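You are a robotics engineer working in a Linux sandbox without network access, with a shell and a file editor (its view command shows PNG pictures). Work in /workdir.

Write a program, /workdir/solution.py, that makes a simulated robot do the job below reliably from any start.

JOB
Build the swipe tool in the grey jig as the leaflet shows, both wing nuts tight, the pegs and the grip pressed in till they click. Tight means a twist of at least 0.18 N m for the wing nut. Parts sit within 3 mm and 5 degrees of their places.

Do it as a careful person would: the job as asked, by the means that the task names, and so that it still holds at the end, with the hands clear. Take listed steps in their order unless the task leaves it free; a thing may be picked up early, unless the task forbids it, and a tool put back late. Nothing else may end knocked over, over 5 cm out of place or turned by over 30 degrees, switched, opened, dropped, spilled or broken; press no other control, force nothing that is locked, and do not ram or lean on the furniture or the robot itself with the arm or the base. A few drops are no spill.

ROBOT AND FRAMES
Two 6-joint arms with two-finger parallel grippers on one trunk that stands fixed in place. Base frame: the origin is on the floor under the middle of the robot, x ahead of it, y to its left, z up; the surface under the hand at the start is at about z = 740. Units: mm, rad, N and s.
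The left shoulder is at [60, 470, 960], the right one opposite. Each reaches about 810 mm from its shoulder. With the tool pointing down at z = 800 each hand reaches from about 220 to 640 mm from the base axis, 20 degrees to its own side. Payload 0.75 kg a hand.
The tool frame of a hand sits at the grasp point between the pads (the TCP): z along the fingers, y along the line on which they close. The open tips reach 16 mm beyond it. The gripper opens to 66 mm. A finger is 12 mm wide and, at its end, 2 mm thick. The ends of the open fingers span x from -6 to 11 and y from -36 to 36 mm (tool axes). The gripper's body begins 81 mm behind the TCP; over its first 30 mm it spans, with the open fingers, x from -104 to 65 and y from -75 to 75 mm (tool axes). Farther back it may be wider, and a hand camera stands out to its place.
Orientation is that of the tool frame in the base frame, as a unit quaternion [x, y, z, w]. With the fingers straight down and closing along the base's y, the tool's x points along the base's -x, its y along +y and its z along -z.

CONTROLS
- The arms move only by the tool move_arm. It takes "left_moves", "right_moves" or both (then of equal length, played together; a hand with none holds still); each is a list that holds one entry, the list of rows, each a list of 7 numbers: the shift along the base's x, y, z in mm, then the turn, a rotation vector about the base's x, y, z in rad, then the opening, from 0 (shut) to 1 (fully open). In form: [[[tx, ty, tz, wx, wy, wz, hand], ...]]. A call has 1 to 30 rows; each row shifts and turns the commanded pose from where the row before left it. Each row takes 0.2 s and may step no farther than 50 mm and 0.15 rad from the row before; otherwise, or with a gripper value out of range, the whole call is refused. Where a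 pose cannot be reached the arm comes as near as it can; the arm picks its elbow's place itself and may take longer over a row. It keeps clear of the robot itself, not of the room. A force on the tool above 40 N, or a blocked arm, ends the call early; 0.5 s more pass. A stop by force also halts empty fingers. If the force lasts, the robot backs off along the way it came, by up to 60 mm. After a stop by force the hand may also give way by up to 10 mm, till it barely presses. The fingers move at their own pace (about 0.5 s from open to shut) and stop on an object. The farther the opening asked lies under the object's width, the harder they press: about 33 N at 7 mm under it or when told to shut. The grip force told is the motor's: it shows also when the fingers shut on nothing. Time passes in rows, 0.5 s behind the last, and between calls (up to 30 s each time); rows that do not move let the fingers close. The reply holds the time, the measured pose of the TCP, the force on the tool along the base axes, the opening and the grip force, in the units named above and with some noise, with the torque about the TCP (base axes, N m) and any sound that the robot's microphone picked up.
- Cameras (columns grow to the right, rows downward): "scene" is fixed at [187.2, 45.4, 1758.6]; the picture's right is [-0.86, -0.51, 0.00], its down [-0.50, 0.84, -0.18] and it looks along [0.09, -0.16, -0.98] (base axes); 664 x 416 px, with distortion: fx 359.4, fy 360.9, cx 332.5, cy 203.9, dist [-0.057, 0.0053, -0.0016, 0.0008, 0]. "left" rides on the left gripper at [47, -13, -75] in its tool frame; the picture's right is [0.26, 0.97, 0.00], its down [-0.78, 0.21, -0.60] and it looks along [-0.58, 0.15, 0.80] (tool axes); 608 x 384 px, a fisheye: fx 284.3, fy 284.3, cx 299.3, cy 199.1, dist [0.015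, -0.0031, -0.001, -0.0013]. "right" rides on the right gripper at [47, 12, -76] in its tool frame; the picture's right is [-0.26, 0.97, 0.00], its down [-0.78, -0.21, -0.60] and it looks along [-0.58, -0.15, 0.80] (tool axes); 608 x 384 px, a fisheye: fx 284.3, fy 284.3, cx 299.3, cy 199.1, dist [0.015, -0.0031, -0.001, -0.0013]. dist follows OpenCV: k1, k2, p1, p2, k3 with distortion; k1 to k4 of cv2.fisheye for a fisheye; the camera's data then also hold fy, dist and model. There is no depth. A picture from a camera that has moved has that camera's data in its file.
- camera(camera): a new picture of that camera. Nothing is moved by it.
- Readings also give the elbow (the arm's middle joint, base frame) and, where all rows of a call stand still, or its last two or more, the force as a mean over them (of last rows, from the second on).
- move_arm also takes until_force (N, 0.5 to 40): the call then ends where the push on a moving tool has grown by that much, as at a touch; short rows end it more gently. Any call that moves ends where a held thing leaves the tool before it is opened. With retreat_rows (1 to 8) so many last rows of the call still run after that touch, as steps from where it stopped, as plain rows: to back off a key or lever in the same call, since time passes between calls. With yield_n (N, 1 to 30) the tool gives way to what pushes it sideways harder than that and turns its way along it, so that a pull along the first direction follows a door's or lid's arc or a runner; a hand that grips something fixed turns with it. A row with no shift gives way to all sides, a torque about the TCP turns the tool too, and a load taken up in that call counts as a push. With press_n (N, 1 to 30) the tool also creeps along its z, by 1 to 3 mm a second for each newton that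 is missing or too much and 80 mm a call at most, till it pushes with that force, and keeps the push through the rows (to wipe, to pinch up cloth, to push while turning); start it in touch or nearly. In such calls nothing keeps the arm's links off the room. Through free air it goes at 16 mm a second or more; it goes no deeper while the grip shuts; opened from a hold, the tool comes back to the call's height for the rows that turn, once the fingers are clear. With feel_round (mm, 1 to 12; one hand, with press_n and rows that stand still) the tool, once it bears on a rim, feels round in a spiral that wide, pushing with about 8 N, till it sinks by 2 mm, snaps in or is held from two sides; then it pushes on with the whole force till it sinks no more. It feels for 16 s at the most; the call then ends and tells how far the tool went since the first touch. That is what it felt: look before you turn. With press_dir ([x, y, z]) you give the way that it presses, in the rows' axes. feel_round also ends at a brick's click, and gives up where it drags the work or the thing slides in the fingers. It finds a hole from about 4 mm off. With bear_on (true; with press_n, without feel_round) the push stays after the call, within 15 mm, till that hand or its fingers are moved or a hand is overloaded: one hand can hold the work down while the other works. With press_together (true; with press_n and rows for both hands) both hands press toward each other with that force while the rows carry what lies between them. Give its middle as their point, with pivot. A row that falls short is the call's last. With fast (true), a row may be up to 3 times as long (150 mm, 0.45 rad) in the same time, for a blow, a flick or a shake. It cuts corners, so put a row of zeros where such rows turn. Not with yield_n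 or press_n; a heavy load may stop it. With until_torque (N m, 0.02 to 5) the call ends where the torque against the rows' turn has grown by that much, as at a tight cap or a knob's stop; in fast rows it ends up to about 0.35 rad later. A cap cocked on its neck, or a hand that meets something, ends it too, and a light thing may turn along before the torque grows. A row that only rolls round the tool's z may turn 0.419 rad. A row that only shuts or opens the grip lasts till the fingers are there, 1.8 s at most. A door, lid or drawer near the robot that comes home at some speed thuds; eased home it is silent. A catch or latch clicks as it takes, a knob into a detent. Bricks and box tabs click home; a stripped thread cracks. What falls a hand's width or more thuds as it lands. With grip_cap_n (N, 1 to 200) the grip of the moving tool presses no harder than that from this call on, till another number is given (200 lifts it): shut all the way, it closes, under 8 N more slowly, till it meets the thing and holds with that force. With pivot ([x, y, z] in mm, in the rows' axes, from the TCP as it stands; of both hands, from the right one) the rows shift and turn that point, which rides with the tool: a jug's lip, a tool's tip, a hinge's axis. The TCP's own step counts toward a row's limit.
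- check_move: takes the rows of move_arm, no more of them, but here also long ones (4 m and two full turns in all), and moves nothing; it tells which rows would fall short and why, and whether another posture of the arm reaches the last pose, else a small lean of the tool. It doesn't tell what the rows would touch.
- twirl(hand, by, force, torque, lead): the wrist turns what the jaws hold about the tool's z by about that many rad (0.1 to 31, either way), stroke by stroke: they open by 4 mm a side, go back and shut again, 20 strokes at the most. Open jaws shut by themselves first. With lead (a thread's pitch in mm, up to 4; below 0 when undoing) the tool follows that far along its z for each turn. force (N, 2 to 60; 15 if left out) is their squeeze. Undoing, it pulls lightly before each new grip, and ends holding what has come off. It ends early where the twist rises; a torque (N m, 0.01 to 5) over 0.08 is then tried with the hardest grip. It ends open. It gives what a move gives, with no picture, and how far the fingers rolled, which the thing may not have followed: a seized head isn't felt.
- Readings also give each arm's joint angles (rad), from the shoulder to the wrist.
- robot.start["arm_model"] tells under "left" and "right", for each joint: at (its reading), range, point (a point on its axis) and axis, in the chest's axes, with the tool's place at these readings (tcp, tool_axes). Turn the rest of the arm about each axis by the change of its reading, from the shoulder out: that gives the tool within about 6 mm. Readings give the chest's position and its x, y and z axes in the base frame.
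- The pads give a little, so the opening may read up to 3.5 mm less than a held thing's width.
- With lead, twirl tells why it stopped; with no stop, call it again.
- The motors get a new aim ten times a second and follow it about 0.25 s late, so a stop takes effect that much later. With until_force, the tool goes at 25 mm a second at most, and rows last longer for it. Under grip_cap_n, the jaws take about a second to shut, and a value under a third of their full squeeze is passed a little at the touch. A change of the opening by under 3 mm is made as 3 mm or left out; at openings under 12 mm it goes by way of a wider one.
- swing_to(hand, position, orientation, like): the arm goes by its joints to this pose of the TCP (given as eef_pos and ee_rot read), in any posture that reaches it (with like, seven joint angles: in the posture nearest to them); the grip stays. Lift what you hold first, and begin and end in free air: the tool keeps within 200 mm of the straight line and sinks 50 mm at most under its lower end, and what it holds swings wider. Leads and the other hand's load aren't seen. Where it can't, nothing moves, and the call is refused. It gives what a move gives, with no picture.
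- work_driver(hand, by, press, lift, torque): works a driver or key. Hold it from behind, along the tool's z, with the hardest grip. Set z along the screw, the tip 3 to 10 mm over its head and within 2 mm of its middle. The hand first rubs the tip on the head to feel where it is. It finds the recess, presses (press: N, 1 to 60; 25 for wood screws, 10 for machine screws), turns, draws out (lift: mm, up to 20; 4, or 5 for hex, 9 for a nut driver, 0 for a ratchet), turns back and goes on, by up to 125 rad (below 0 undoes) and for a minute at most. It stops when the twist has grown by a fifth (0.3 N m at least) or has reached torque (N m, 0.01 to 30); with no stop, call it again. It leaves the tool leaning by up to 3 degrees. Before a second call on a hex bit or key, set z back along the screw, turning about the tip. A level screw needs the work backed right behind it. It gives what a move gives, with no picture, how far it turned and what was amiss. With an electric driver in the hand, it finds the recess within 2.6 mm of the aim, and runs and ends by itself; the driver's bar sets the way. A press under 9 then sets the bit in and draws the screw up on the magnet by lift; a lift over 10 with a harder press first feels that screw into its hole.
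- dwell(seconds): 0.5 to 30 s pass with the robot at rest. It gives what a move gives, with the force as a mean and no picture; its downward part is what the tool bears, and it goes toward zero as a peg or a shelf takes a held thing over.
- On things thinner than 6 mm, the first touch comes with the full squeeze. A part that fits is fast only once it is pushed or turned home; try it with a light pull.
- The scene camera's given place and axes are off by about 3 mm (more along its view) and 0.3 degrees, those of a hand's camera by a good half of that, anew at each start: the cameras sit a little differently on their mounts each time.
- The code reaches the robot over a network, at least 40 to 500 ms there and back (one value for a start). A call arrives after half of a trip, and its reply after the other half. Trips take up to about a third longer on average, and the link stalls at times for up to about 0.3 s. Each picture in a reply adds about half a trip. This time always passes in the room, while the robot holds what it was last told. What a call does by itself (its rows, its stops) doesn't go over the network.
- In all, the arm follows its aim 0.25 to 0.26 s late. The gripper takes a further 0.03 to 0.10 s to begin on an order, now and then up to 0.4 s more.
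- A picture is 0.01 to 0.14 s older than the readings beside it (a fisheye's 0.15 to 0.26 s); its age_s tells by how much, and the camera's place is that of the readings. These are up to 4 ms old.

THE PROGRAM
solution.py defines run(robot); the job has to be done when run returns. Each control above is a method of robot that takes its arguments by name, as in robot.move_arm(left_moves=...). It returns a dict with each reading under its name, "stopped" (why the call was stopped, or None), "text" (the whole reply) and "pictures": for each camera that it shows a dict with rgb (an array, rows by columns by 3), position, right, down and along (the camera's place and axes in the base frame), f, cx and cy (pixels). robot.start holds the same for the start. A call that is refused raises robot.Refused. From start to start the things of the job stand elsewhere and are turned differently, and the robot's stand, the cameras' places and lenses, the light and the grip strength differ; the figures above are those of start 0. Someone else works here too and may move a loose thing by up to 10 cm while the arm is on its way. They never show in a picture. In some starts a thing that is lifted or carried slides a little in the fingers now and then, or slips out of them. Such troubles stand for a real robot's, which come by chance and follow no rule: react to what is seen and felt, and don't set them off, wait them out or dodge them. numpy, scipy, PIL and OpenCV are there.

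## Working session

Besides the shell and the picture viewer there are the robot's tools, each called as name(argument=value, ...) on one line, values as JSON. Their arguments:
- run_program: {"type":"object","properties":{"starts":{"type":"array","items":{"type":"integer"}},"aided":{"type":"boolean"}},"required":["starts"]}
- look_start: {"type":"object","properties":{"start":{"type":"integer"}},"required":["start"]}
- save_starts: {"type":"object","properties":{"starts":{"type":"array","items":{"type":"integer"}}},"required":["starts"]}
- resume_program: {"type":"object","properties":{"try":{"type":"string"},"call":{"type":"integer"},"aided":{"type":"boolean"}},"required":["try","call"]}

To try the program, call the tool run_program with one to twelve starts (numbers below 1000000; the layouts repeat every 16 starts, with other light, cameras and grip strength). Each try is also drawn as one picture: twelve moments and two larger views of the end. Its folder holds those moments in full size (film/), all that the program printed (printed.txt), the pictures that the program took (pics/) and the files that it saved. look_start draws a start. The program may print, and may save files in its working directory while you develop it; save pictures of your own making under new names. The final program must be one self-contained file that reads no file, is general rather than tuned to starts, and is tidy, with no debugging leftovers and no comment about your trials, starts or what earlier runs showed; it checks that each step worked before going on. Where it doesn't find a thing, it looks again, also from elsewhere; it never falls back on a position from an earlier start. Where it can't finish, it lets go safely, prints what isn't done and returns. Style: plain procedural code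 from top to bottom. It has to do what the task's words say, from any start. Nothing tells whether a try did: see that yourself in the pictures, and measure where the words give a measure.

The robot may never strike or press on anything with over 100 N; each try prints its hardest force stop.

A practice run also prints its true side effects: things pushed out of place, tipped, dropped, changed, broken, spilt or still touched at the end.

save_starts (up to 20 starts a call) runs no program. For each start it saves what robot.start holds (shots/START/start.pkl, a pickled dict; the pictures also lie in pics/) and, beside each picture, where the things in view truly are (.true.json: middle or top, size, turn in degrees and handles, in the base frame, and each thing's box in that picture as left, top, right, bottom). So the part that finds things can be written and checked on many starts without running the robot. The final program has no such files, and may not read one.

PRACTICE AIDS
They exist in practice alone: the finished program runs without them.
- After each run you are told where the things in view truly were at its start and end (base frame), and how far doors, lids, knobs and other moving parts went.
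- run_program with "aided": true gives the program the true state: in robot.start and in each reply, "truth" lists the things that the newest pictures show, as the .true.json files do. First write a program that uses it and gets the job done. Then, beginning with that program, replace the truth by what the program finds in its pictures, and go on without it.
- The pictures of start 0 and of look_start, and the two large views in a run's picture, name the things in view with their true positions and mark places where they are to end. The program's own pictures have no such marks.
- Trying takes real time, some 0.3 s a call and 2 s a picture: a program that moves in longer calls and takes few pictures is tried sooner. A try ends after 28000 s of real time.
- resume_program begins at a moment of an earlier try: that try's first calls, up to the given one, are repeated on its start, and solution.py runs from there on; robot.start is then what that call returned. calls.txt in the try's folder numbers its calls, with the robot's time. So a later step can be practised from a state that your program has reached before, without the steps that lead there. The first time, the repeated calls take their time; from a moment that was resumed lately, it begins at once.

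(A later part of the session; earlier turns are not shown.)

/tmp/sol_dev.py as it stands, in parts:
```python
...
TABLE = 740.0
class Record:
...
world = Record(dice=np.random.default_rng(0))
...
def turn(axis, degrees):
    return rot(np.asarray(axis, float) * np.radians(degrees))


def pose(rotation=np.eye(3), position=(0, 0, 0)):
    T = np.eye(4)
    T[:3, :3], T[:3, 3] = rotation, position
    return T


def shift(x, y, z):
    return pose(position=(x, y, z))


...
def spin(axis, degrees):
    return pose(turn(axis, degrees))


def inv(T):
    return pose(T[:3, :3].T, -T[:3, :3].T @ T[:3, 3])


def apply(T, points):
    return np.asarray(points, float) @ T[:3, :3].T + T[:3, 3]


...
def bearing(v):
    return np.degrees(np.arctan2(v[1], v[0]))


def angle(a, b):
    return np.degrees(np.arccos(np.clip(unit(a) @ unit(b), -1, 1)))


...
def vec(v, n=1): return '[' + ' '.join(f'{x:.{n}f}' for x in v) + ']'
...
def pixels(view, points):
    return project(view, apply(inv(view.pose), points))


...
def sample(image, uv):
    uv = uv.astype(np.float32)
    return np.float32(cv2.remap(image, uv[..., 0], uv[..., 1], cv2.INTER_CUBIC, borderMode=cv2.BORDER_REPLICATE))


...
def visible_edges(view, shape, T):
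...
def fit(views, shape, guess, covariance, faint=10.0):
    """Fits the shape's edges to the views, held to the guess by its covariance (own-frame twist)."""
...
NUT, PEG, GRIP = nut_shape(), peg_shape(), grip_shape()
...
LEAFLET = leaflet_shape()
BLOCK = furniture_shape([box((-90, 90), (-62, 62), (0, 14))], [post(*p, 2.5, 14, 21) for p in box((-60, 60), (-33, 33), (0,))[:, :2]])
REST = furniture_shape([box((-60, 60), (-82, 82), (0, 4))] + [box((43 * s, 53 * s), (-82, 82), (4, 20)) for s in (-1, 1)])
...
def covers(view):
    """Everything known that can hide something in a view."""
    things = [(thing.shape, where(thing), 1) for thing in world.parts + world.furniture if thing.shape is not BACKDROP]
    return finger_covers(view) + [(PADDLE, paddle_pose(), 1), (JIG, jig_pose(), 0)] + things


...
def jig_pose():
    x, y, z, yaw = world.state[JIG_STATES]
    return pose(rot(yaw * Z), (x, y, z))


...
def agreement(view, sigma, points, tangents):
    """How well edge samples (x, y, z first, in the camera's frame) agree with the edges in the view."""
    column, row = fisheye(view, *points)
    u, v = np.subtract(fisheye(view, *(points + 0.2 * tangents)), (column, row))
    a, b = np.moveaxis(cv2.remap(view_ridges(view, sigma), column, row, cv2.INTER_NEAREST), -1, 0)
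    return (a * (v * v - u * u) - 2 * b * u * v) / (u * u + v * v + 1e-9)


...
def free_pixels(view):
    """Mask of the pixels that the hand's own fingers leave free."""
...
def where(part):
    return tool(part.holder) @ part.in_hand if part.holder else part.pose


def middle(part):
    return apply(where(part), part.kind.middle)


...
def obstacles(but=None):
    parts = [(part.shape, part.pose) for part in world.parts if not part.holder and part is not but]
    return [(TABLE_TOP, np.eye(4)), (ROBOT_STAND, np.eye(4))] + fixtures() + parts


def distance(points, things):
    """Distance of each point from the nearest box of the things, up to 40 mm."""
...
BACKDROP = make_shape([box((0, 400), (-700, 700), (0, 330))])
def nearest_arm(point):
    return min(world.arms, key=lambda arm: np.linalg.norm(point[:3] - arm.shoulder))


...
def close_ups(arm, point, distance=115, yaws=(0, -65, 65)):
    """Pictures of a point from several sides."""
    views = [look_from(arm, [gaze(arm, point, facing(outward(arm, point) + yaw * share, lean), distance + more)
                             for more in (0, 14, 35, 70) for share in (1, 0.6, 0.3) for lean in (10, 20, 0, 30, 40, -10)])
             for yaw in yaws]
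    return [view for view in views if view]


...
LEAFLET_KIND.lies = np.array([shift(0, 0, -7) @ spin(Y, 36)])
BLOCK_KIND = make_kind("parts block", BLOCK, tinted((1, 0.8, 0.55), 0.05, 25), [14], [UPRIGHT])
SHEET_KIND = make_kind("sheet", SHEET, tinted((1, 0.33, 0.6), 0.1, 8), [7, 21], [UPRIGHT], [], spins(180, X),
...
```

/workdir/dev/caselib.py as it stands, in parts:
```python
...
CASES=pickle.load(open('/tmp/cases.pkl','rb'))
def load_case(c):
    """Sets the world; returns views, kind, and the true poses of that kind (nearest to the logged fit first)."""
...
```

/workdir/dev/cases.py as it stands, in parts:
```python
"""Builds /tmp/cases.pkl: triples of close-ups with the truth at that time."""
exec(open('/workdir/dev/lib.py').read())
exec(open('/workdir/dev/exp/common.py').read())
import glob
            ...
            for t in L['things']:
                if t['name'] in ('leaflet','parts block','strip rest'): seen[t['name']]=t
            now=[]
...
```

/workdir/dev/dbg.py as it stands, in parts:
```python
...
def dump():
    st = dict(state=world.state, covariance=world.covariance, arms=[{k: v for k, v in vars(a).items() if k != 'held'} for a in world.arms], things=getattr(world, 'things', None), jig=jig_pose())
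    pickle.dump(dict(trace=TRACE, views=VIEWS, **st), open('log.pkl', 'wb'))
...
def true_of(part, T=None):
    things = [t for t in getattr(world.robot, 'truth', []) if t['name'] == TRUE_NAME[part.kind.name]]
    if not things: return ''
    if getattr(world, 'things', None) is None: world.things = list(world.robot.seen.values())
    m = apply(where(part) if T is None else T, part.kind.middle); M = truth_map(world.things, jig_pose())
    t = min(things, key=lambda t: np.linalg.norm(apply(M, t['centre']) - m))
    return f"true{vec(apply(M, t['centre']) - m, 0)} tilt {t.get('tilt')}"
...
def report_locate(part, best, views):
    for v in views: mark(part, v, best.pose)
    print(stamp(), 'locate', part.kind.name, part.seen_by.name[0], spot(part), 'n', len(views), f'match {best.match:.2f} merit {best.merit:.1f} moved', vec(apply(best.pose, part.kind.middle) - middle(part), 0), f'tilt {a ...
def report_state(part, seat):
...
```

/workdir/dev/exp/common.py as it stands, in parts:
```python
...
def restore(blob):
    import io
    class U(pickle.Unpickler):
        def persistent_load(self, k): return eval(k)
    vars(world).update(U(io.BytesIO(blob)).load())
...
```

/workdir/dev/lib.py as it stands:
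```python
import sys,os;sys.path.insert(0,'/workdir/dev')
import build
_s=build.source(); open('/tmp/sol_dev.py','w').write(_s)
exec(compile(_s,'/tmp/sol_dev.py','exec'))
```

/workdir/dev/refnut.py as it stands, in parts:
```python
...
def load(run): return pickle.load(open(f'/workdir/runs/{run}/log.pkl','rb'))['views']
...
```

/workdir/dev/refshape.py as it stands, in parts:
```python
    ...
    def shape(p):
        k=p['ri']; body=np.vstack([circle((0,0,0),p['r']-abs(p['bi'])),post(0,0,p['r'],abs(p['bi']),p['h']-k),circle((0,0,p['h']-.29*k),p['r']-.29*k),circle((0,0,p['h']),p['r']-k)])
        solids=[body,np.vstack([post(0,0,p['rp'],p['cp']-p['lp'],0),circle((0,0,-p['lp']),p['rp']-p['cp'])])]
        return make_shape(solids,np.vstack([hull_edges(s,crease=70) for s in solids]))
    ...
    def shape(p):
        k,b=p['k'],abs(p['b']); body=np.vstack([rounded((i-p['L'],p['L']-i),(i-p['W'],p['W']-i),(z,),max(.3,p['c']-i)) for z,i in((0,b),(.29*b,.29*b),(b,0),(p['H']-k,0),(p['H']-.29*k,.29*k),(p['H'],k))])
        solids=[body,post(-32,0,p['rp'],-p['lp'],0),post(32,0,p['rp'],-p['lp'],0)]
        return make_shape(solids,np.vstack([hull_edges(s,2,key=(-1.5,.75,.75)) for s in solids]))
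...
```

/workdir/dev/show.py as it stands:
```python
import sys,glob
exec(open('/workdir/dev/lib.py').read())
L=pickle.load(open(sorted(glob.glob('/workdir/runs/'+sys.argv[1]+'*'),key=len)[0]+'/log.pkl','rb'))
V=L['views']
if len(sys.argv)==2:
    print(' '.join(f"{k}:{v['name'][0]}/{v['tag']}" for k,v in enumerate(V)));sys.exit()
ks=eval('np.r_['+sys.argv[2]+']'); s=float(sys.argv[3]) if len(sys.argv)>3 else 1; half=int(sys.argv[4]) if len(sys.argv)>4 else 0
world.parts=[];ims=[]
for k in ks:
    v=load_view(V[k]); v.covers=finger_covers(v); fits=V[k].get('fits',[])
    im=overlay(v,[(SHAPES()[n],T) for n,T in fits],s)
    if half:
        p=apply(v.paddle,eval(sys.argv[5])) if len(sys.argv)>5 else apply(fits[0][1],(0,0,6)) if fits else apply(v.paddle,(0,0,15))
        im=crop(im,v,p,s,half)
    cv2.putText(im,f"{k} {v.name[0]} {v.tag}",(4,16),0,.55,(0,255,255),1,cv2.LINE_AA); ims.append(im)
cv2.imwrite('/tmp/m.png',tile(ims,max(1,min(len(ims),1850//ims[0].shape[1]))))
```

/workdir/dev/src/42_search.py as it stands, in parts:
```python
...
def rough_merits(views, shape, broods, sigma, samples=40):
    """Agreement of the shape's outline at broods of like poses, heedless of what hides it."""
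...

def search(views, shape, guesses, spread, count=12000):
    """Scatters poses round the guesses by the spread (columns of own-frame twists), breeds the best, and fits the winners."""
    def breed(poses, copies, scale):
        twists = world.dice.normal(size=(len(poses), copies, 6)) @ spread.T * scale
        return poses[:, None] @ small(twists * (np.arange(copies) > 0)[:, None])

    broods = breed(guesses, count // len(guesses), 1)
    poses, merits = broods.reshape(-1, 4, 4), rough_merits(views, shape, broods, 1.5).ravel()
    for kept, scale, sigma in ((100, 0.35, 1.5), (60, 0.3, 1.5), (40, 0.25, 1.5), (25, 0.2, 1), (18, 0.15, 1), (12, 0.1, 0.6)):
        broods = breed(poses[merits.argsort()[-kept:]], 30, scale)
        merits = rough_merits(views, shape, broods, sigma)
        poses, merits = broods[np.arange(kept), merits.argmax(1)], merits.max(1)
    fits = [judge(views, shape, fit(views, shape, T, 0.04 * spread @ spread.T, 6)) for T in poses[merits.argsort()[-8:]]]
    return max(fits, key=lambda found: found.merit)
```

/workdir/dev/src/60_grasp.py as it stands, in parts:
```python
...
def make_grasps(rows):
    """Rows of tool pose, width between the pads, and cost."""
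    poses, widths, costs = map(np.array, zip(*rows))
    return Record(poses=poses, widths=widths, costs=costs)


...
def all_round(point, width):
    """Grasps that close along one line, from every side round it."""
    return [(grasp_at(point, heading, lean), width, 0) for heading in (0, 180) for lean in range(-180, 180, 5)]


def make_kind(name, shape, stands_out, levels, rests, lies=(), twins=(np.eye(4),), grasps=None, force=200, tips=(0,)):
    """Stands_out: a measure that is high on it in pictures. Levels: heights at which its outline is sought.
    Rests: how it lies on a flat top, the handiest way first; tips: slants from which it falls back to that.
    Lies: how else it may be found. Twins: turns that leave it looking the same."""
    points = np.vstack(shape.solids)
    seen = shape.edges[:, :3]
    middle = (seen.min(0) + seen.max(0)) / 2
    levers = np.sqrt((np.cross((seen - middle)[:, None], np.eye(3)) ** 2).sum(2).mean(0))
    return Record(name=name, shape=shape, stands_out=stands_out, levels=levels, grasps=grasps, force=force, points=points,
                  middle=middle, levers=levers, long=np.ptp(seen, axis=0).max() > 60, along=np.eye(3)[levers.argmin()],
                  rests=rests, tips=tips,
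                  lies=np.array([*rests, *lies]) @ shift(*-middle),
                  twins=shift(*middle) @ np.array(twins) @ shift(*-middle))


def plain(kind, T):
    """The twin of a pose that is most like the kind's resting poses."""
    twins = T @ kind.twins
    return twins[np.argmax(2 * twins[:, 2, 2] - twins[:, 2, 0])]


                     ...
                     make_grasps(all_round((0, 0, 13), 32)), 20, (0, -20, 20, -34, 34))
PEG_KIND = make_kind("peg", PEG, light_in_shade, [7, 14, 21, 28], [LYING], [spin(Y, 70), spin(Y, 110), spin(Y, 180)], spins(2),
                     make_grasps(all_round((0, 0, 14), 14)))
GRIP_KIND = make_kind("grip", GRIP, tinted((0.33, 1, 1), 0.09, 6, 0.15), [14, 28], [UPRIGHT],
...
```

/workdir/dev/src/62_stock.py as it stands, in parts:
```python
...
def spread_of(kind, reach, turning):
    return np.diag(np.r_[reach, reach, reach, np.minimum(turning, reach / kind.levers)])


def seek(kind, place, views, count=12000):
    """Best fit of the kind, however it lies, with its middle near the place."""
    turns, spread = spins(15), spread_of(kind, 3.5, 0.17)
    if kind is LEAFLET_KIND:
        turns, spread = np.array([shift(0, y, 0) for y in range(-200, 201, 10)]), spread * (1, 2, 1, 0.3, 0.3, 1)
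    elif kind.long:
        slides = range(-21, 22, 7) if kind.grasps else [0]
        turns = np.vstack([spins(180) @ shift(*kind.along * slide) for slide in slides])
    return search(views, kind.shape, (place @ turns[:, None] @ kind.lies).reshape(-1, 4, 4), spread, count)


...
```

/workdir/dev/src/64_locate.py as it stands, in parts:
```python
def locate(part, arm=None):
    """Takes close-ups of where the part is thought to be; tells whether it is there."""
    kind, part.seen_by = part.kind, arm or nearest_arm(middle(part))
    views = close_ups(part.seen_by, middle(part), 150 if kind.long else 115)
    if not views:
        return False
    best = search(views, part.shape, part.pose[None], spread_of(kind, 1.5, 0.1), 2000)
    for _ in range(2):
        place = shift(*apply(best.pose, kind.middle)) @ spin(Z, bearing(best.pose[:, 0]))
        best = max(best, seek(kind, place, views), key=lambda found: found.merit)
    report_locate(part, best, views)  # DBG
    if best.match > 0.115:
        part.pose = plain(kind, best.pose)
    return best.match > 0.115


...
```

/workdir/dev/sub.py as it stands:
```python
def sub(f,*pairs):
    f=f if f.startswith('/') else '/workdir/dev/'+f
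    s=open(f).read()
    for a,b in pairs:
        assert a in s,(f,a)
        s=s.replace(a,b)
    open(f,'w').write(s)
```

```bash
cd /workdir/dev; cat > /tmp/a.py <<'E'
exec(open('/workdir/dev/lib.py').read())
exec(open('/workdir/dev/exp/common.py').read())
for r in (48,49,50,58):
    restore(open(f'/workdir/runs/034_start{r}/cp_stock.pkl','rb').read())
    print(r,[(['LEAFLET','BLOCK','REST','BACKDROP'][[LEAFLET,BLOCK,REST,BACKDROP].index(t.shape)],vec(t.pose[:3,3],0),round(bearing(t.pose[:,1])-90),round(getattr(t,'merit',0),1)) for t in world.furniture])
    print('   ',[(t['name'],t['centre'],t['yaw']) for t in pickle.load(open(f'/workdir/runs/034_start{r}/log.pkl','rb'))['things'] if t['name'] in('leaflet','parts block','strip rest')], vec(jig_pose()[:3,3]))
print(len(PEG.edges),len(NUT.edges),len(GRIP.edges))
E
python3 /tmp/a.py
```

```text
48 [('LEAFLET', '[623 -198 744]', -1, np.float64(5.8)), ('BLOCK', '[391 -292 740]', -180, np.float64(9.1)), ('REST', '[381 169 740]', -178, 0)]
    [('strip rest', [380.0, 171.0, 750.0], -88.0), ('parts block', [390.0, -290.0, 750.0], -90.0), ('leaflet', [719.0, -195.0, 873.0], -90.0)] [446.2 -77.4 761.0]
49 [('LEAFLET', '[599 204 744]', -1, np.float64(6.3)), ('BLOCK', '[370 -129 741]', -16, np.float64(7.2)), ('REST', '[389 297 740]', -176, 0)]
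    [('strip rest', [389.0, 294.0, 750.0], -86.0), ('parts block', [368.0, -133.0, 750.0], -106.0), ('leaflet', [696.0, 192.0, 873.0], -91.0)] [496.7 79.1 761.0]
50 [('LEAFLET', '[766 30 745]', -2, np.float64(5.4)), ('BLOCK', '[584 -300 740]', 3, np.float64(6.8)), ('REST', '[470 154 740]', -184, 0)]
    [('strip rest', [475.0, 156.0, 750.0], -94.0), ('parts block', [588.0, -302.0, 750.0], -87.0), ('leaflet', [869.0, 15.0, 873.0], -91.0)] [590.3 -72.8 761.0]
58 [('LEAFLET', '[690 21 743]', -6, np.float64(5.3)), ('BLOCK', '[489 -194 740]', 0, np.float64(8.8)), ('REST', '[463 255 740]', -167, 0)]
    [('strip rest', [460.0, 258.0, 750.0], -77.0), ('parts block', [490.0, -190.0, 750.0], -90.0), ('leaflet', [786.0, 22.0, 873.0], -96.0)] [545.8 21.1 761.0]
672 340 1140
```

```bash
cd /workdir/dev; cat > /tmp/e.py <<'E'
from sub import sub
sub('src/60_grasp.py',
("force=200, tips=(0,)):","force=200, tips=(0,),\n              middle=None):"),
("    middle = (seen.min(0) + seen.max(0)) / 2\n","    middle = (seen.min(0) + seen.max(0)) / 2 if middle is None else np.array(middle)\n"),
("make_grasps(all_round((0, 0, 14), 14)))","make_grasps(all_round((0, 0, 14), 14)), middle=(0, 0, 11))"))
sub('dbg.py',("m = apply(where(part) if T is None else T, part.kind.middle);","m = apply(where(part) if T is None else T, (0, 0, 8) if part.kind is PEG_KIND else part.kind.middle);"))
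sub('src/42_search.py',
("def search(views, shape, guesses, spread, count=12000):\n    \"\"\"Scatters poses round the guesses by the spread (columns of own-frame twists), breeds the best, and fits the winners.\"\"\"",
 "def search(views, shape, guesses, spread, count=12000, odds=lambda poses: 1):\n    \"\"\"Scatters poses round the guesses by the spread (columns of own-frame twists), breeds the best, and fits the\n    winners. The odds weigh each pose by how likely it is beforehand.\"\"\""),
("rough_merits(views, shape, broods, 1.5).ravel()","(rough_merits(views, shape, broods, 1.5) * odds(broods)).ravel()"),
("merits = rough_merits(views, shape, broods, sigma)\n","merits = rough_merits(views, shape, broods, sigma) * odds(broods)\n"),
("""    return max(fits, key=lambda found: found.merit)""","""    for found in fits:
        found.merit, found.match = np.multiply((found.merit, found.match), odds(found.pose))
    return max(fits, key=lambda found: found.merit)"""))
sub('src/62_stock.py',
("def seek(kind, place, views, count=12000):",'''def resting(kind, point):
    """Odds for poses of a small part near the point: it rests on something, but neither in it nor on the leaflet."""
    things = [(shape, T) for shape, T in obstacles() if shape is not kind.shape and distance(point, [(shape, T)]) < 40]
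    leaflet = [(shape, T) for shape, T in things if shape is LEAFLET]
    points = kind.shape.edges[::len(kind.shape.edges) // 40, :3]

    def odds(poses):
        placed = points @ poses[..., :3, :3].swapaxes(-1, -2) + poses[..., None, :3, 3]
        misfit = (abs(distance(placed, things).min(-1) - 0.4) - 1.8).clip(0)
        return np.exp(-(misfit / 3) ** 2) * (distance(placed.mean(-2), leaflet) > 12)
    return odds if kind.grasps and not kind.long else lambda poses: 1


def seek(kind, place, views, count=12000):'''),
("spread, count)\n","spread, count,\n                  resting(kind, place[:3, 3]))\n"))
sub('src/64_locate.py',
('''def locate(part, arm=None):
    """Takes close-ups of where the part is thought to be; tells whether it is there."""
    kind, part.seen_by = part.kind, arm or nearest_arm(middle(part))
    views = close_ups(part.seen_by, middle(part), 150 if kind.long else 115)
    if not views:
        return False
    best = search(views, part.shape, part.pose[None], spread_of(kind, 1.5, 0.1), 2000)
    for _ in range(2):
        place = shift(*apply(best.pose, kind.middle)) @ spin(Z, bearing(best.pose[:, 0]))
        best = max(best, seek(kind, place, views), key=lambda found: found.merit)
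    report_locate(part, best, views)  # DBG
    if best.match > 0.115:
        part.pose = plain(kind, best.pose)
    return best.match > 0.115
''','''def pinpoint(kind, guess, views):
    """Best fit of the kind at the guess, or lying any other way close by."""
    best = search(views, kind.shape, guess[None], spread_of(kind, 1.5, 0.1), 2000, resting(kind, guess[:3, 3]))
    for _ in range(2):
        place = shift(*apply(best.pose, kind.middle)) @ spin(Z, bearing(best.pose[:, 0]))
        best = max(best, seek(kind, place, views), key=lambda found: found.merit)
    return best


def locate(part, arm=None):
    """Takes close-ups of where the part is thought to be, more of them in doubt; tells whether it is there."""
    kind, part.seen_by = part.kind, arm or nearest_arm(middle(part))
    views, best = [], Record(pose=part.pose)
    for yaws in ((0, -65, 65), (125, 30, -125)):
        views += close_ups(part.seen_by, apply(best.pose, kind.middle), 150 if kind.long else 115, yaws)
        if not views:
            return False
        best = pinpoint(kind, best.pose, views)
        report_locate(part, best, views)  # DBG
        if not 0.09 < best.match < 0.18:
            break
    if best.match > 0.12:
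        part.pose = plain(kind, best.pose)
    return best.match > 0.12
'''))
E
PYTHONPATH=. python3 /tmp/e.py; cat > tneg.py <<'E'
exec(open('/workdir/dev/caselib.py').read())
rng=np.random.default_rng(1); name=sys.argv[1]; part=int(sys.argv[2]); res=[]
cs=[c for c in CASES if c['name']==name]
if name=='wing nut': cs=[c for c in cs if c['run'][:3] in ('025','026','034')]+[c for c in cs if c['run'][:3] not in ('025','026','034')][::4]
for c in cs[part::2]:
    V,kind,T=load_case(c); t0=time.time()
    s=f"{c['run'][1:3]}_{c['run'][-2:]} v{c['k']}"
    g=shift(*rng.normal(size=3)*(3,3,1.5))@c['fit']@shift(*kind.middle)@spin(X,180*rng.integers(2))@shift(*-kind.middle)
    f=pinpoint(kind,g,V); ctr=(0,0,8) if name=='guide peg' else kind.middle
    s+=f" {f.match:.2f} "+('FALSE' if T is None else f"off {np.linalg.norm(apply(f.pose,ctr)-apply(T,ctr)):.1f} {min(angle(f.pose[:3,2],T[:3,2]),angle(f.pose[:3,2],c['fit'][:3,2])):.0f}")+f' {time.time()-t0:.1f}s neg'
    if T is not None: world.parts.append(Record(kind=kind,shape=kind.shape,pose=f.pose,holder=None))
    for v in V: v.covers=covers(v)
    for k in range(2):
        a=rng.uniform(0,360); p=apply(c['fit'],kind.middle)+turn(Z,a)@X*rng.uniform(35,50); p[2]=TABLE+7
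        while distance(p,obstacles())<5: p[2]+=1
        n=pinpoint(kind,shift(*p)@kind.lies[0],V); d=np.linalg.norm(apply(n.pose,kind.middle)-apply(f.pose,kind.middle))
        near=min([np.linalg.norm(apply(n.pose,kind.middle)-middle(q)) for q in world.parts if q.kind is kind]+[99])
        s+=f" {n.match:.2f}"+('*' if near<20 else ''); res.append((c['run'],c['k'],n.pose,n.match,near))
    print(s,flush=True)
pickle.dump(res,open(f'/tmp/neg{part}.pkl','wb'))
E
export OMP_NUM_THREADS=1; (python3 tneg.py "guide peg" 0 > /tmp/o0 2>&1 & python3 tneg.py "guide peg" 1 > /tmp/o1 2>&1; wait); paste /tmp/o0 /tmp/o1
```

```text
25_15 v50 0.25 off 2.7 2 1.4s neg 0.04 0.04	25_15 v53 0.23 off 2.4 0 1.5s neg 0.05 0.07
25_15 v59 0.25 off 2.4 1 1.2s neg 0.05 0.05	25_15 v63 0.34 off 1.6 1 1.6s neg 0.04 0.07
25_15 v81 0.26 off 0.3 0 1.3s neg 0.06 0.05	25_15 v85 0.29 off 0.8 1 1.7s neg 0.10 0.10
25_t3 v50 0.22 off 0.3 1 1.4s neg 0.04 0.05	25_t3 v53 0.22 off 0.3 0 1.2s neg 0.04 0.07
25_t3 v59 0.21 off 0.6 1 1.3s neg 0.05 0.05	25_t3 v63 0.34 off 0.8 0 1.8s neg 0.09 0.09
25_t3 v78 0.24 off 0.3 1 1.5s neg 0.05 0.07	26_16 v50 0.33 off 0.6 8 1.9s neg 0.08 0.09
26_16 v53 0.30 off 1.1 1 2.2s neg 0.07 0.06	26_17 v56 0.32 off 0.6 1 1.3s neg 0.05 0.05
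26_17 v62 0.24 off 0.3 0 1.2s neg 0.04 0.03	26_18 v54 0.24 off 1.7 2 1.6s neg 0.04 0.10
26_18 v60 0.23 off 1.7 1 1.3s neg 0.06 0.04	26_20 v53 0.15 off 0.6 0 1.5s neg 0.08 0.05
26_20 v56 0.18 off 0.5 1 1.4s neg 0.05 0.07	26_21 v50 0.27 off 0.7 1 1.3s neg 0.09 0.06
26_21 v62 0.24 off 0.9 1 1.8s neg 0.03 0.06	26_22 v58 0.18 off 0.7 1 1.4s neg 0.05 0.04
26_22 v61 0.18 off 0.4 1 1.5s neg 0.05 0.07	26_23 v49 0.28 off 0.4 1 1.5s neg 0.05 0.07
26_23 v52 0.22 off 0.5 0 1.5s neg 0.04 0.13	26_24 v58 0.22 off 0.1 1 1.6s neg 0.03 0.10
26_24 v61 0.29 off 0.4 0 1.5s neg 0.10 0.04	26_25 v53 0.22 off 1.1 0 1.4s neg 0.04 0.03
26_25 v59 0.33 off 0.5 0 1.5s neg 0.08 0.08	26_26 v49 0.26 off 1.2 1 1.9s neg 0.07 0.06
26_26 v52 0.23 off 0.9 88 2.3s neg 0.07 0.08	26_27 v58 0.23 off 0.4 1 1.6s neg 0.08 0.04
26_27 v61 0.28 off 0.7 1 1.6s neg 0.03 0.10	26_28 v55 0.23 off 1.1 0 1.4s neg 0.03 0.07
26_28 v58 0.20 off 1.0 2 1.4s neg 0.04 0.05	27_t0 v59 0.28 off 1.0 0 2.4s neg 0.07 0.04
27_t0 v62 0.28 off 0.7 0 1.9s neg 0.06 0.05	27_t3 v58 0.23 off 0.7 0 1.1s neg 0.07* 0.06
27_t3 v61 0.21 off 0.5 1 1.2s neg 0.06 0.06	29_41 v59 0.27 off 0.7 0 1.4s neg 0.07 0.04
29_41 v62 0.19 off 0.4 1 1.3s neg 0.12 0.09	33_41 v85 0.16 off 0.5 0 1.2s neg 0.08 0.07
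33_41 v93 0.34 off 0.5 0 2.2s neg 0.14 0.06	34_48 v59 0.31 off 0.8 0 1.7s neg 0.06 0.08
34_48 v62 0.29 off 1.1 0 2.1s neg 0.10 0.06	34_48 v65 0.28 off 1.2 0 2.2s neg 0.07 0.08
34_48 v70 0.33 off 0.5 0 1.7s neg 0.12 0.12	34_48 v78 0.24 off 5.7 180 2.2s neg 0.14 0.11
34_48 v81 0.28 off 0.7 0 1.7s neg 0.07 0.05	34_48 v86 0.32 off 0.7 0 1.7s neg 0.13 0.14
34_48 v89 0.29 off 0.7 0 1.8s neg 0.08 0.12*	34_48 v97 0.19 off 6.4 179 2.2s neg 0.07 0.08
34_49 v58 0.30 off 0.4 1 1.6s neg 0.07 0.05	34_49 v61 0.27 off 0.4 1 1.3s neg 0.07 0.05
34_49 v64 0.29 off 0.4 0 1.6s neg 0.08 0.05	34_49 v69 0.06 FALSE 1.9s neg 0.05 0.07
34_49 v72 0.08 FALSE 1.6s neg 0.04 0.14*	34_49 v75 0.06 FALSE 1.6s neg 0.03 0.10
34_49 v78 0.05 FALSE 1.4s neg 0.09* 0.03	34_49 v81 0.05 FALSE 1.9s neg 0.34* 0.04
34_49 v84 0.07 FALSE 1.6s neg 0.07 0.03	34_49 v87 0.07 FALSE 1.7s neg 0.08 0.04
34_49 v90 0.07 FALSE 1.5s neg 0.09 0.34*	34_49 v93 0.05 FALSE 1.7s neg 0.15 0.33*
34_49 v96 0.06 FALSE 1.6s neg 0.09 0.09	34_50 v58 0.11 FALSE 1.4s neg 0.04 0.07
34_50 v61 0.24 off 1.5 0 1.4s neg 0.02 0.06	34_50 v64 0.24 off 1.3 1 1.5s neg 0.03 0.07
34_50 v68 0.33 off 0.8 0 1.6s neg 0.10 0.09	34_50 v76 0.22 off 0.3 0 2.2s neg 0.07 0.07
34_50 v79 0.07 FALSE 1.4s neg 0.10 0.08	34_50 v83 0.10 FALSE 1.4s neg 0.13 0.09
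34_50 v87 0.10 FALSE 1.4s neg 0.05 0.11	34_50 v91 0.12 FALSE 1.5s neg 0.06 0.09
34_50 v95 0.08 FALSE 1.3s neg 0.09 0.06	34_50 v99 0.07 FALSE 1.4s neg 0.09 0.05
34_50 v103 0.11 FALSE 1.3s neg 0.07 0.09	34_50 v107 0.09 FALSE 1.4s neg 0.07 0.09
34_50 v111 0.13 FALSE 1.4s neg 0.09 0.07	34_50 v115 0.13 FALSE 1.4s neg 0.09 0.10
34_58 v58 0.25 off 0.4 0 2.1s neg 0.13 0.06	34_58 v61 0.14 off 2.0 1 1.6s neg 0.10 0.05
34_58 v64 0.15 FALSE 1.8s neg 0.02 0.10	34_58 v67 0.25 off 0.3 0 2.1s neg 0.08 0.11
34_58 v71 0.32 off 0.7 0 1.8s neg 0.11 0.10	34_58 v79 0.19 off 0.6 0 2.1s neg 0.08 0.09
34_58 v82 0.16 FALSE 1.8s neg 0.05 0.10	34_58 v86 0.09 FALSE 1.8s neg 0.05 0.26
34_58 v90 0.12 FALSE 2.2s neg 0.14 0.06	34_58 v102 0.07 FALSE 2.1s neg 0.08 0.10
34_58 v105 0.11 FALSE 1.9s neg 0.08 0.09	34_58 v109 0.11 FALSE 1.7s neg 0.07 0.13
34_58 v121 0.22 off 1.5 1 1.6s neg 0.03 0.07	34_58 v125 0.34 off 0.8 0 1.6s neg 0.07 0.14
34_58 v130 0.36 off 0.4 0 1.7s neg 0.08 0.06	34_58 v133 0.32 off 0.6 0 1.8s neg 0.05 0.05
34_58 v139 0.28 off 0.3 11 2.1s neg 0.12 0.09	34_58 v144 0.32 off 1.0 1 2.1s neg 0.08 0.13
34_58 v161 0.15 off 3.7 178 2.2s neg 0.05 0.15	34_58 v169 0.17 off 5.9 179 2.4s neg 0.10 0.14
```

```bash
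cd /workdir/dev; cat > /tmp/e.py <<'E'
from sub import sub
sub('src/62_stock.py',
("""        misfit = (abs(distance(placed, things).min(-1) - 0.4) - 1.8).clip(0)
""","""        room = np.maximum(distance(placed, things), -10 * (points[:, 2] > -0.5)).min(-1)  # a pin may be in a hole
        misfit = (abs(room - 0.4) - 1.8).clip(0)
"""))
sub('src/60_grasp.py',("[spin(Y, 70), spin(Y, 110), spin(Y, 180)]","[spin(Y, tip) for tip in (0, 70, 110, 180)]"))
E
PYTHONPATH=. python3 /tmp/e.py; cat > /tmp/a.py <<'E'
exec(open('/workdir/dev/caselib.py').read())
neg=pickle.load(open('/tmp/neg0.pkl','rb'))+pickle.load(open('/tmp/neg1.pkl','rb'))
def feats(V,kind,T):
    per=[];vals=[];loc=[];br=[]
    for v in V:
        E,R=visible_edges(v,kind.shape,T),inv(v.pose)@T
        if len(E)<5: continue
        p,t=np.float32([apply(R,E[:,:3]).T,R[:3,:3]@E[:,3:6].T])[...,None]
        a=agreement(v,0.6,p,t).ravel(); per.append(a.mean())
        uv=pixels(v,apply(T,E[:,:3])); c=pixels(v,apply(T,kind.middle)); ax=pixels(v,apply(T,kind.middle+5*Z))-c
        ang=(np.degrees(np.arctan2(*(uv-c).T[::-1]))-bearing(ax)+30)%360//60
        vals+= [a[ang==k].mean() for k in range(6) if (ang==k).sum()>2]
        rgb=np.float32(v.rgb); white=np.percentile(rgb.mean(2)[free_pixels(v)],85)
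        br.append(sample(rgb,pixels(v,apply(T,[(0,0,z) for z in (6,10,14,18)]))[None]).mean()/white)
    vals=np.sort(vals); f=fit(V,kind.shape,T,np.eye(6)*1e-6,6)
    return f"match {np.mean(per):.2f} minview {min(per):.2f} q25 {np.percentile(vals,25):.2f} lowhalf {vals[:len(vals)//2].mean():.2f} share {f.share:.2f} bright {max(br):.2f} tilt {angle(T[:3,2],Z):.0f}"
for c in CASES:
    if c['name']!='guide peg': continue
    V,kind,T=load_case(c); tag=f"{c['run'][1:3]}_{c['run'][-2:]} v{c['k']}"
    if tag in ('26_20 v53','26_20 v56','26_22 v58','26_22 v61','29_41 v62','33_41 v85','34_58 v61','26_28 v58'):
        g=search(V,kind.shape,T[None],spread_of(kind,0.7,0.05),1000); print('TRUE ',tag,feats(V,kind,g.pose))
    if tag in ('34_58 v64','34_58 v82','34_58 v90','34_50 v111','34_50 v115'):
        print('false',tag,feats(V,kind,pinpoint(kind,c['fit'],V).pose))
    for run,k,P,m,near in neg:
        if (run,k)==(c['run'],c['k']) and m>0.125 and near>20: print('neg  ',tag,feats(V,kind,P),vec(apply(inv(jig_pose())@P,kind.middle),0))
E
python3 /tmp/a.py | sort
```

```text
TRUE  26_20 v53 match 0.14 minview 0.04 q25 0.06 lowhalf 0.03 share 0.68 bright 1.01 tilt 91
TRUE  26_20 v56 match 0.18 minview 0.14 q25 0.10 lowhalf 0.08 share 0.78 bright 1.02 tilt 89
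TRUE  26_22 v58 match 0.19 minview 0.13 q25 0.12 lowhalf 0.09 share 0.75 bright 1.11 tilt 91
TRUE  26_22 v61 match 0.19 minview 0.11 q25 0.06 lowhalf 0.08 share 0.76 bright 0.87 tilt 89
TRUE  26_28 v58 match 0.20 minview 0.20 q25 0.17 lowhalf 0.13 share 0.71 bright 0.88 tilt 93
TRUE  29_41 v62 match 0.19 minview 0.16 q25 0.11 lowhalf 0.11 share 0.78 bright 0.99 tilt 91
TRUE  33_41 v85 match 0.16 minview 0.12 q25 0.10 lowhalf 0.09 share 0.74 bright 1.11 tilt 91
TRUE  34_58 v61 match 0.14 minview 0.02 q25 0.04 lowhalf 0.03 share 0.61 bright 1.05 tilt 90
false 34_50 v111 match 0.11 minview 0.07 q25 -0.01 lowhalf -0.02 share 0.48 bright 0.99 tilt 35
false 34_50 v115 match 0.12 minview 0.07 q25 0.04 lowhalf 0.03 share 0.51 bright 0.83 tilt 74
false 34_58 v64 match 0.17 minview 0.11 q25 0.04 lowhalf 0.04 share 0.57 bright 1.00 tilt 88
false 34_58 v82 match 0.17 minview 0.13 q25 0.13 lowhalf 0.11 share 0.61 bright 0.94 tilt 88
false 34_58 v90 match 0.13 minview 0.02 q25 0.01 lowhalf 0.01 share 0.42 bright 0.72 tilt 86
neg   26_23 v52 match 0.12 minview 0.01 q25 0.02 lowhalf 0.01 share 0.43 bright 0.79 tilt 49 [-160 -173 4]
neg   33_41 v93 match 0.14 minview 0.01 q25 0.02 lowhalf -0.00 share 0.50 bright 0.67 tilt 124 [-5 -74 9]
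neg   34_48 v78 match 0.13 minview 0.00 q25 -0.01 lowhalf -0.01 share 0.37 bright 1.02 tilt 56 [48 -71 -10]
neg   34_48 v86 match 0.13 minview 0.08 q25 -0.02 lowhalf 0.00 share 0.45 bright 0.38 tilt 84 [-25 -69 7]
neg   34_48 v86 match 0.14 minview 0.08 q25 0.00 lowhalf 0.01 share 0.48 bright 0.39 tilt 81 [-25 -69 7]
neg   34_49 v93 match 0.13 minview 0.01 q25 0.02 lowhalf 0.01 share 0.50 bright 0.86 tilt 59 [-102 -113 -1]
neg   34_50 v83 match 0.12 minview 0.08 q25 0.02 lowhalf 0.02 share 0.43 bright 1.00 tilt 174 [215 -74 57]
neg   34_58 v109 match 0.13 minview 0.13 q25 -0.00 lowhalf -0.00 share 0.33 bright 1.05 tilt 88 [40 -14 -5]
neg   34_58 v125 match 0.14 minview 0.12 q25 0.05 lowhalf 0.04 share 0.49 bright 0.34 tilt 92 [-26 -76 9]
neg   34_58 v144 match 0.13 minview 0.06 q25 0.01 lowhalf 0.00 share 0.50 bright 0.66 tilt 104 [-36 86 4]
neg   34_58 v161 match 0.10 minview 0.05 q25 0.03 lowhalf -0.02 share 0.40 bright 0.89 tilt 84 [-106 99 2]
neg   34_58 v169 match 0.13 minview 0.06 q25 0.08 lowhalf 0.06 share 0.47 bright 1.05 tilt 57 [-16 114 6]
neg   34_58 v58 match 0.13 minview 0.11 q25 0.00 lowhalf 0.01 share 0.39 bright 0.76 tilt 83 [-48 -119 -11]
neg   34_58 v86 match 0.36 minview 0.33 q25 0.39 lowhalf 0.39 share 0.82 bright 0.96 tilt 152 [-87 173 -10]
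neg   34_58 v90 match 0.11 minview -0.01 q25 0.02 lowhalf 0.04 share 0.33 bright 0.53 tilt 73 [-116 109 8]
```

```bash
cd /workdir/dev; cat > /tmp/e.py <<'E'
from sub import sub
sub('src/64_locate.py',
('''    """Best fit of the kind at the guess, or lying any other way close by."""''','''    """Best fit of the kind at the guess, or lying any other way close by; a belief over 1 means that it is there."""'''),
("""    return best


def locate""","""    best.belief = min(best.match / 0.12, best.merit / np.sqrt(1.2 * len(views)), (best.share / 0.57) ** 2)
    return best


def locate"""),
("if not 0.09 < best.match < 0.18:","if not 0.75 < best.belief < 1.4:"),
("""    if best.match > 0.12:
        part.pose = plain(kind, best.pose)
    return best.match > 0.12""","""    if best.belief > 1:
        part.pose = plain(kind, best.pose)
    return best.belief > 1"""))
sub('dbg.py',("f'match {best.match:.2f} merit {best.merit:.1f} moved'","f'belief {best.belief:.2f} ({best.match:.2f} {best.merit:.1f} {best.share:.2f}) moved'"))
sub('tneg.py',('s+=f" {f.match:.2f} "','s+=f" {f.belief:.2f} ({f.match:.2f} {f.share:.2f}) "'),('s+=f" {n.match:.2f}"','s+=f" {n.belief:.2f}"'),("+f' {time.time()-t0:.1f}s neg'","+' neg'"))
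E
PYTHONPATH=. python3 /tmp/e.py; export OMP_NUM_THREADS=1; (python3 tneg.py "wing nut" 0 > /tmp/o0 2>&1 & python3 tneg.py "wing nut" 1 > /tmp/o1 2>&1; wait); paste /tmp/o0 /tmp/o1;  (python3 tneg.py "teal grip" 0 > /tmp/o0 2>&1 & python3 tneg.py "teal grip" 1 > /tmp/o1 2>&1; wait); paste /tmp/o0 /tmp/o1
```

```text
25_15 v44 2.02 (0.24 0.83) off 3.1 1 neg 0.09 0.17	25_15 v47 1.75 (0.26 0.75) off 2.6 0 neg 0.10 0.41
25_t3 v44 1.50 (0.22 0.70) off 0.6 1 neg 0.20 0.44	25_t3 v47 1.56 (0.21 0.71) off 0.5 1 neg 0.24 0.24
26_16 v56 1.69 (0.22 0.74) off 0.4 3 neg 0.14 0.05	26_16 v59 1.77 (0.21 0.79) off 0.8 1 neg 0.07 0.09
26_17 v50 2.07 (0.29 0.82) off 1.1 1 neg 0.23 0.28	26_17 v53 1.62 (0.25 0.73) off 0.9 1 neg 0.14 0.17
26_18 v51 1.84 (0.22 0.79) off 0.7 1 neg 0.16 0.23	26_18 v57 1.72 (0.21 0.80) off 1.2 2 neg 0.18 0.24
26_20 v50 0.72 (0.09 0.54) off 10.1 178 neg 0.23 0.20	26_20 v62 1.44 (0.19 0.69) off 1.2 2 neg 0.19 0.58
26_21 v56 1.72 (0.21 0.81) off 0.6 1 neg 0.24 0.23	26_21 v59 1.79 (0.22 0.81) off 0.5 2 neg 0.34 0.40
26_22 v49 1.93 (0.23 0.86) off 0.8 1 neg 0.21 0.24	26_22 v55 1.68 (0.20 0.76) off 0.7 1 neg 0.26 0.35
26_23 v58 1.05 (0.13 0.64) off 1.3 20 neg 0.07 0.12	26_23 v61 2.20 (0.26 0.84) off 0.9 0 neg 0.04 0.33
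26_24 v52 1.55 (0.19 0.71) off 0.6 2 neg 0.22 0.17	26_24 v55 1.40 (0.24 0.67) off 0.6 2 neg 0.22 0.35
26_25 v50 1.70 (0.28 0.74) off 0.7 0 neg 0.38 0.48	26_25 v62 1.86 (0.23 0.78) off 0.9 1 neg 0.28 0.33
26_26 v55 1.78 (0.25 0.76) off 0.6 158 neg 0.14 0.13	26_26 v61 1.61 (0.19 0.73) off 0.8 1 neg 0.06 0.21
26_27 v49 1.66 (0.21 0.73) off 0.4 1 neg 0.03 0.34	26_27 v52 2.43 (0.31 0.89) off 0.8 1 neg 0.08 0.54
26_28 v49 0.85 (0.14 0.53) off 0.7 11 neg 0.28 0.14	26_28 v52 1.83 (0.29 0.77) off 0.5 1 neg 0.11 0.08
34_48 v53 1.79 (0.22 0.76) off 0.8 1 neg 0.27 0.42*	34_48 v56 1.85 (0.22 0.83) off 0.7 1 neg 0.18 0.20
34_49 v52 1.90 (0.27 0.79) off 1.2 1 neg 0.32 0.26	34_49 v55 1.67 (0.20 0.74) off 0.6 0 neg 0.31* 0.22
34_50 v52 1.69 (0.21 0.74) off 0.4 0 neg 0.14 0.17	34_50 v55 1.75 (0.22 0.75) off 1.2 1 neg 0.19 0.21
34_58 v52 1.82 (0.22 0.80) off 0.3 1 neg 0.22 0.23	34_58 v55 1.93 (0.26 0.79) off 0.4 1 neg 0.34 0.30
27_t0 v53 1.17 (0.19 0.62) off 0.4 1 neg 0.15 0.14	27_t0 v117 1.88 (0.27 0.78) off 0.6 1 neg 0.60* 0.34*
27_t0 v144 1.30 (0.20 0.65) off 1.4 2 neg 0.29 0.42	27_t0 v160 1.41 (0.21 0.68) off 0.6 0 neg 0.36 0.06
27_t0 v176 1.38 (0.28 0.67) off 0.7 1 neg 0.42 0.50	27_t0 v193 1.00 (0.22 0.57) off 0.8 1 neg 0.26 0.28
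27_t3 v100 1.61 (0.25 0.72) off 0.8 3 neg 0.38 0.35	27_t3 v116 1.36 (0.23 0.66) off 1.6 2 neg 0.61 0.76
29_41 v98 1.87 (0.27 0.78) off 0.5 0 neg 0.31 0.17	29_41 v114 2.09 (0.29 0.82) off 0.7 0 neg 0.12 0.43
29_41 v158 0.19 (0.06 0.25) FALSE neg 0.46 0.60	29_41 v197 1.96 (0.27 0.80) off 0.9 0 neg 0.07 0.09
29_41 v217 1.92 (0.23 0.82) off 0.6 1 neg 0.89 1.51	29_41 v242 1.54 (0.18 0.72) off 0.8 0 neg 0.19 0.12
29_41 v268 1.79 (0.23 0.76) off 1.1 1 neg 0.35 0.54	32_41 v11 2.00 (0.27 0.81) off 0.7 2 neg 0.18* 0.17
32_41 v30 1.87 (0.22 0.83) off 0.6 0 neg 0.27 0.25	32_41 v62 2.09 (0.25 0.87) off 1.0 0 neg 0.30 0.32
32_41 v78 2.17 (0.26 0.84) off 1.2 0 neg 0.26 0.38	33_41 v24 1.86 (0.22 0.80) off 0.3 2 neg 0.27 0.38
33_41 v52 1.63 (0.27 0.73) off 0.5 0 neg 0.01 0.13	
25_15 v56 2.29 (0.27 0.89) off 0.8 15 neg 0.29 0.08	25_t3 v56 2.25 (0.27 0.97) off 0.9 0 neg 0.12 0.53
26_16 v62 2.58 (0.32 0.92) off 0.8 1 neg 0.08 0.10	26_17 v59 1.84 (0.28 0.77) off 7.9 178 neg 1.87* 0.00
26_18 v48 2.49 (0.30 0.90) off 1.6 35 neg 0.46 0.07	26_20 v59 2.43 (0.29 0.97) off 0.3 1 neg 0.54 0.29
26_21 v53 2.79 (0.34 0.98) off 1.2 1 neg 0.22 0.00	26_22 v52 2.40 (0.33 0.88) off 0.9 0 neg 0.19 0.02
26_23 v55 1.21 (0.22 0.63) off 2.1 1 neg 0.10 0.01	26_24 v49 2.08 (0.25 0.82) off 1.1 35 neg 0.23 0.01
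26_25 v56 1.71 (0.25 0.74) off 7.9 179 neg 0.24 0.06	26_26 v58 2.64 (0.32 0.98) off 0.3 0 neg 0.00 0.00
26_27 v55 2.56 (0.31 0.95) off 1.2 5 neg 0.15 0.15	26_28 v61 2.55 (0.31 0.99) off 0.9 5 neg 0.19 0.19
27_t0 v50 2.36 (0.28 0.94) off 0.9 1 neg 0.15 0.14	27_t3 v49 2.26 (0.27 0.96) off 0.7 0 neg 0.32 0.19
29_41 v50 1.62 (0.21 0.73) off 0.2 1 neg 0.10 0.27	34_48 v50 2.73 (0.33 0.96) off 0.9 0 neg 0.14 0.37
34_48 v100 1.75 (0.24 0.75) off 7.6 178 neg 0.07 0.13	34_48 v104 1.77 (0.23 0.76) FALSE neg 0.10 0.21
34_48 v116 2.71 (0.33 1.00) off 0.7 0 neg 0.15 0.13	34_48 v124 2.45 (0.29 0.96) off 0.7 0 neg 0.09 0.05
34_49 v49 3.05 (0.37 0.99) off 0.5 0 neg 0.05 0.05	34_50 v49 1.74 (0.27 0.75) off 1.1 1 neg 0.01 0.07
34_58 v49 2.56 (0.31 0.97) off 0.2 1 neg 0.01 0.02	34_58 v172 2.63 (0.32 0.97) off 0.5 1 neg 0.03 0.00
34_58 v180 2.14 (0.26 0.91) off 0.4 0 neg 0.02 0.06	
```

```bash
cd /workdir/runs; sed -n '/^#400 v135 plan/,/^#549/p' 034_start58/debug.txt | grep -v "checkpoint\|push" | cut -c1-150; cd ../dev; python3 show.py 034_start58 "136,137,138,148,149,150" 1
```

```text
#400 v135 plan l cost 3.4  lean 35>55 at [0 0 14] final
#406 v136   hover share 0.30 match 0.08 [0.0 0.5 0.0 0.0 -0.1 -0.4] true[-0 5 0] tilt 90
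   at grasp [-1.82 -0.05  0.57  0.01  0.13  0.15]
   width 12.2 of 14
#412 v137   hand 0.89 0.34 2.6 [0.7 0.1 0.7 0.0 -0.4 -0.1] (2.7) cal true[-1 -0 1] tilt 90
#415 v138   hand 0.65 0.19 1.4 [0.4 0.2 0.8 -0.0 -1.5 0.0] (1.3) cal true[-1 1 -0] tilt 1
Trying again: the left arm falls short.
   put [-0.73  1.58  1.58  0.23 -0.26 -0.01]
#433 v141 locate peg l [-101 64 8] n 3 match 0.12 merit 2.0 moved [-4 -8 -12] tilt 80 true[-0 -1 2] tilt 90
#433 v141 == second peg [-105 56 -4] loose  
#433 v141 plan l cost 7.2  lean 0>10 at [0 0 14] stage [-70 62 -2]
#437 v142   hover share 0.59 match 0.21 [0.2 -0.3 0.2 -0.2 -0.1 1.6] true[-1 -1 1] tilt 90
   at grasp [ 0.55 -0.24  5.77  0.02 -0.29 -0.02]
   width 12.6 of 14
#445 v143   hand 0.41 0.17 1.5 [0.1 0.1 -0.5 -0.1 1.3 0.4] SLID 2.4 [-0.2 0.3 -1.9 0.6 10.4 0.1] cal true[-1 -0 1] tilt 90
   put [ 1.31 -1.7   9.43 -0.07 -0.52  0.09]
#457 v146 locate peg l [-69 61 7] n 3 match 0.32 merit 5.0 moved [0 -8 -9] tilt 90 true[-0 1 0] tilt 90
#457 v146 == second peg [-68 52 -2] loose  
#457 v146 plan l cost 2.9  lean 30>60 at [0 0 14] final
#462 v147   hover share 0.78 match 0.35 [-0.2 0.1 -0.4 -0.1 0.1 0.2] true[0 1 0] tilt 90
   at grasp [-0.98 -3.02  5.32 -0.63  0.21  0.66]
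   width 12.6 of 14
#467 v148   hand 0.98 0.41 2.9 [0.1 0.3 0.4 -0.2 -0.4 0.2] (3.0) cal true[-0 0 0] tilt 90
#469 v149   hand 0.45 -0.00 -0.0 [0.4 0.0 0.2 -0.0 0.4 0.0] SLID 2.2 [-0.4 0.8 7.6 -0.3 0.6 0.4]  true[-6 -2 1] tilt 1
#473 v150   hand 0.77 0.25 1.9 [0.1 0.1 -0.2 -0.1 0.8 0.1] (2.0)  true[-6 -2 1] tilt 1
#480 v150   over (0, 0) err 0.1 [0.0 -0.1 10.7] tilt 0.0 yaw 10.0 F [-8 10 8] true[-6 -2 1] tilt 1
     felt [-0.0 -0.0 0.1 0.3]
#485 v151   hand 0.72 0.25 1.8 [0.2 0.0 -0.2 -0.1 0.6 0.1] (2.0)  true[-6 -1 1] tilt 1
#485 v151   over down err 0.0 [1.6 -2.3 10.4] tilt 0.5 yaw 9.9 F [-10 11 10] true[-6 -1 1] tilt 1
#488 v152   hand 0.57 0.21 1.5 [-0.2 -0.1 -0.0 0.1 -0.4 -0.1] (1.9)  true[-6 0 1] tilt 1
#491 v153   hand 0.81 0.27 1.9 [0.1 -0.1 -0.2 -0.0 0.4 0.2] (1.9)  true[-6 -0 1] tilt 0
#494 v153   over (0, 0) err 0.4 [0.4 0.1 10.3] tilt 0.2 yaw 0.2 F [-6 8 7] true[-6 0 1] tilt 1
     felt [0.3 0.1 0.1 0.3]
#499 v154   hand 0.87 0.25 1.8 [0.2 0.0 -0.4 -0.0 1.0 0.1] (1.9)  true[-6 -0 1] tilt 1
#499 v154   over down err 0.0 [1.5 -0.2 9.6] tilt 0.2 yaw 0.0 F [-7 8 7] true[-6 -0 1] tilt 1
#502 v155   hand 0.70 0.19 1.4 [-0.1 -0.1 -0.3 0.1 -0.2 -0.1] (1.7)  true[-6 -0 1] tilt 1
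#506 v156   hand 0.75 0.27 2.0 [0.3 -0.1 -0.5 0.0 0.8 0.1] (2.0)  true[-6 0 1] tilt 0
#513 v156   over (0.9, 0) err 0.4 [1.3 0.2 10.5] tilt 0.3 yaw -0.0 F [-5 7 5] true[-6 0 1] tilt 1
     felt [0.7 -0.2 0.5 0.2]
#518 v157   hand 0.77 0.24 1.8 [0.2 0.0 -0.3 -0.0 0.6 -0.0] (1.9)  true[-6 -0 1] tilt 2
#518 v157   over down err 0.0 [2.1 -0.6 9.4] tilt 0.7 yaw 0.1 F [-6 9 8] true[-6 -0 1] tilt 2
#521 v158   hand 0.64 0.19 1.4 [-0.2 -0.1 -0.1 0.1 -0.5 -0.1] (1.8)  true[-6 0 1] tilt 1
#525 v159   hand 0.83 0.25 1.9 [0.4 0.0 -0.6 -0.1 1.0 0.2] (1.9)  true[-6 0 1] tilt 1
#527 v159   over (-0.9, 0) err 0.4 [-1.2 -0.1 10.7] tilt 0.1 yaw 0.2 F [-6 9 6] true[-5 -0 1] tilt 1
     felt [0.1 -0.0 -0.0 -0.0]
#532 v160   hand 0.87 0.25 1.8 [0.1 0.0 -0.3 -0.0 1.4 0.1] (2.0)  true[-6 0 1] tilt 2
#532 v160   over down err 0.0 [-0.0 -0.8 10.8] tilt 0.2 yaw 0.0 F [-7 10 9] true[-6 0 1] tilt 2
Trying again: the peg sits badly in the fingers.
   put [-1.05  0.22  0.54  0.06  0.01 -0.06]
#549 v163 locate peg l [-71 62 7] n 3 match 0.32 merit 4.1 moved [-5 0 -1] tilt 1 true[-0 -0 0] tilt 0
```

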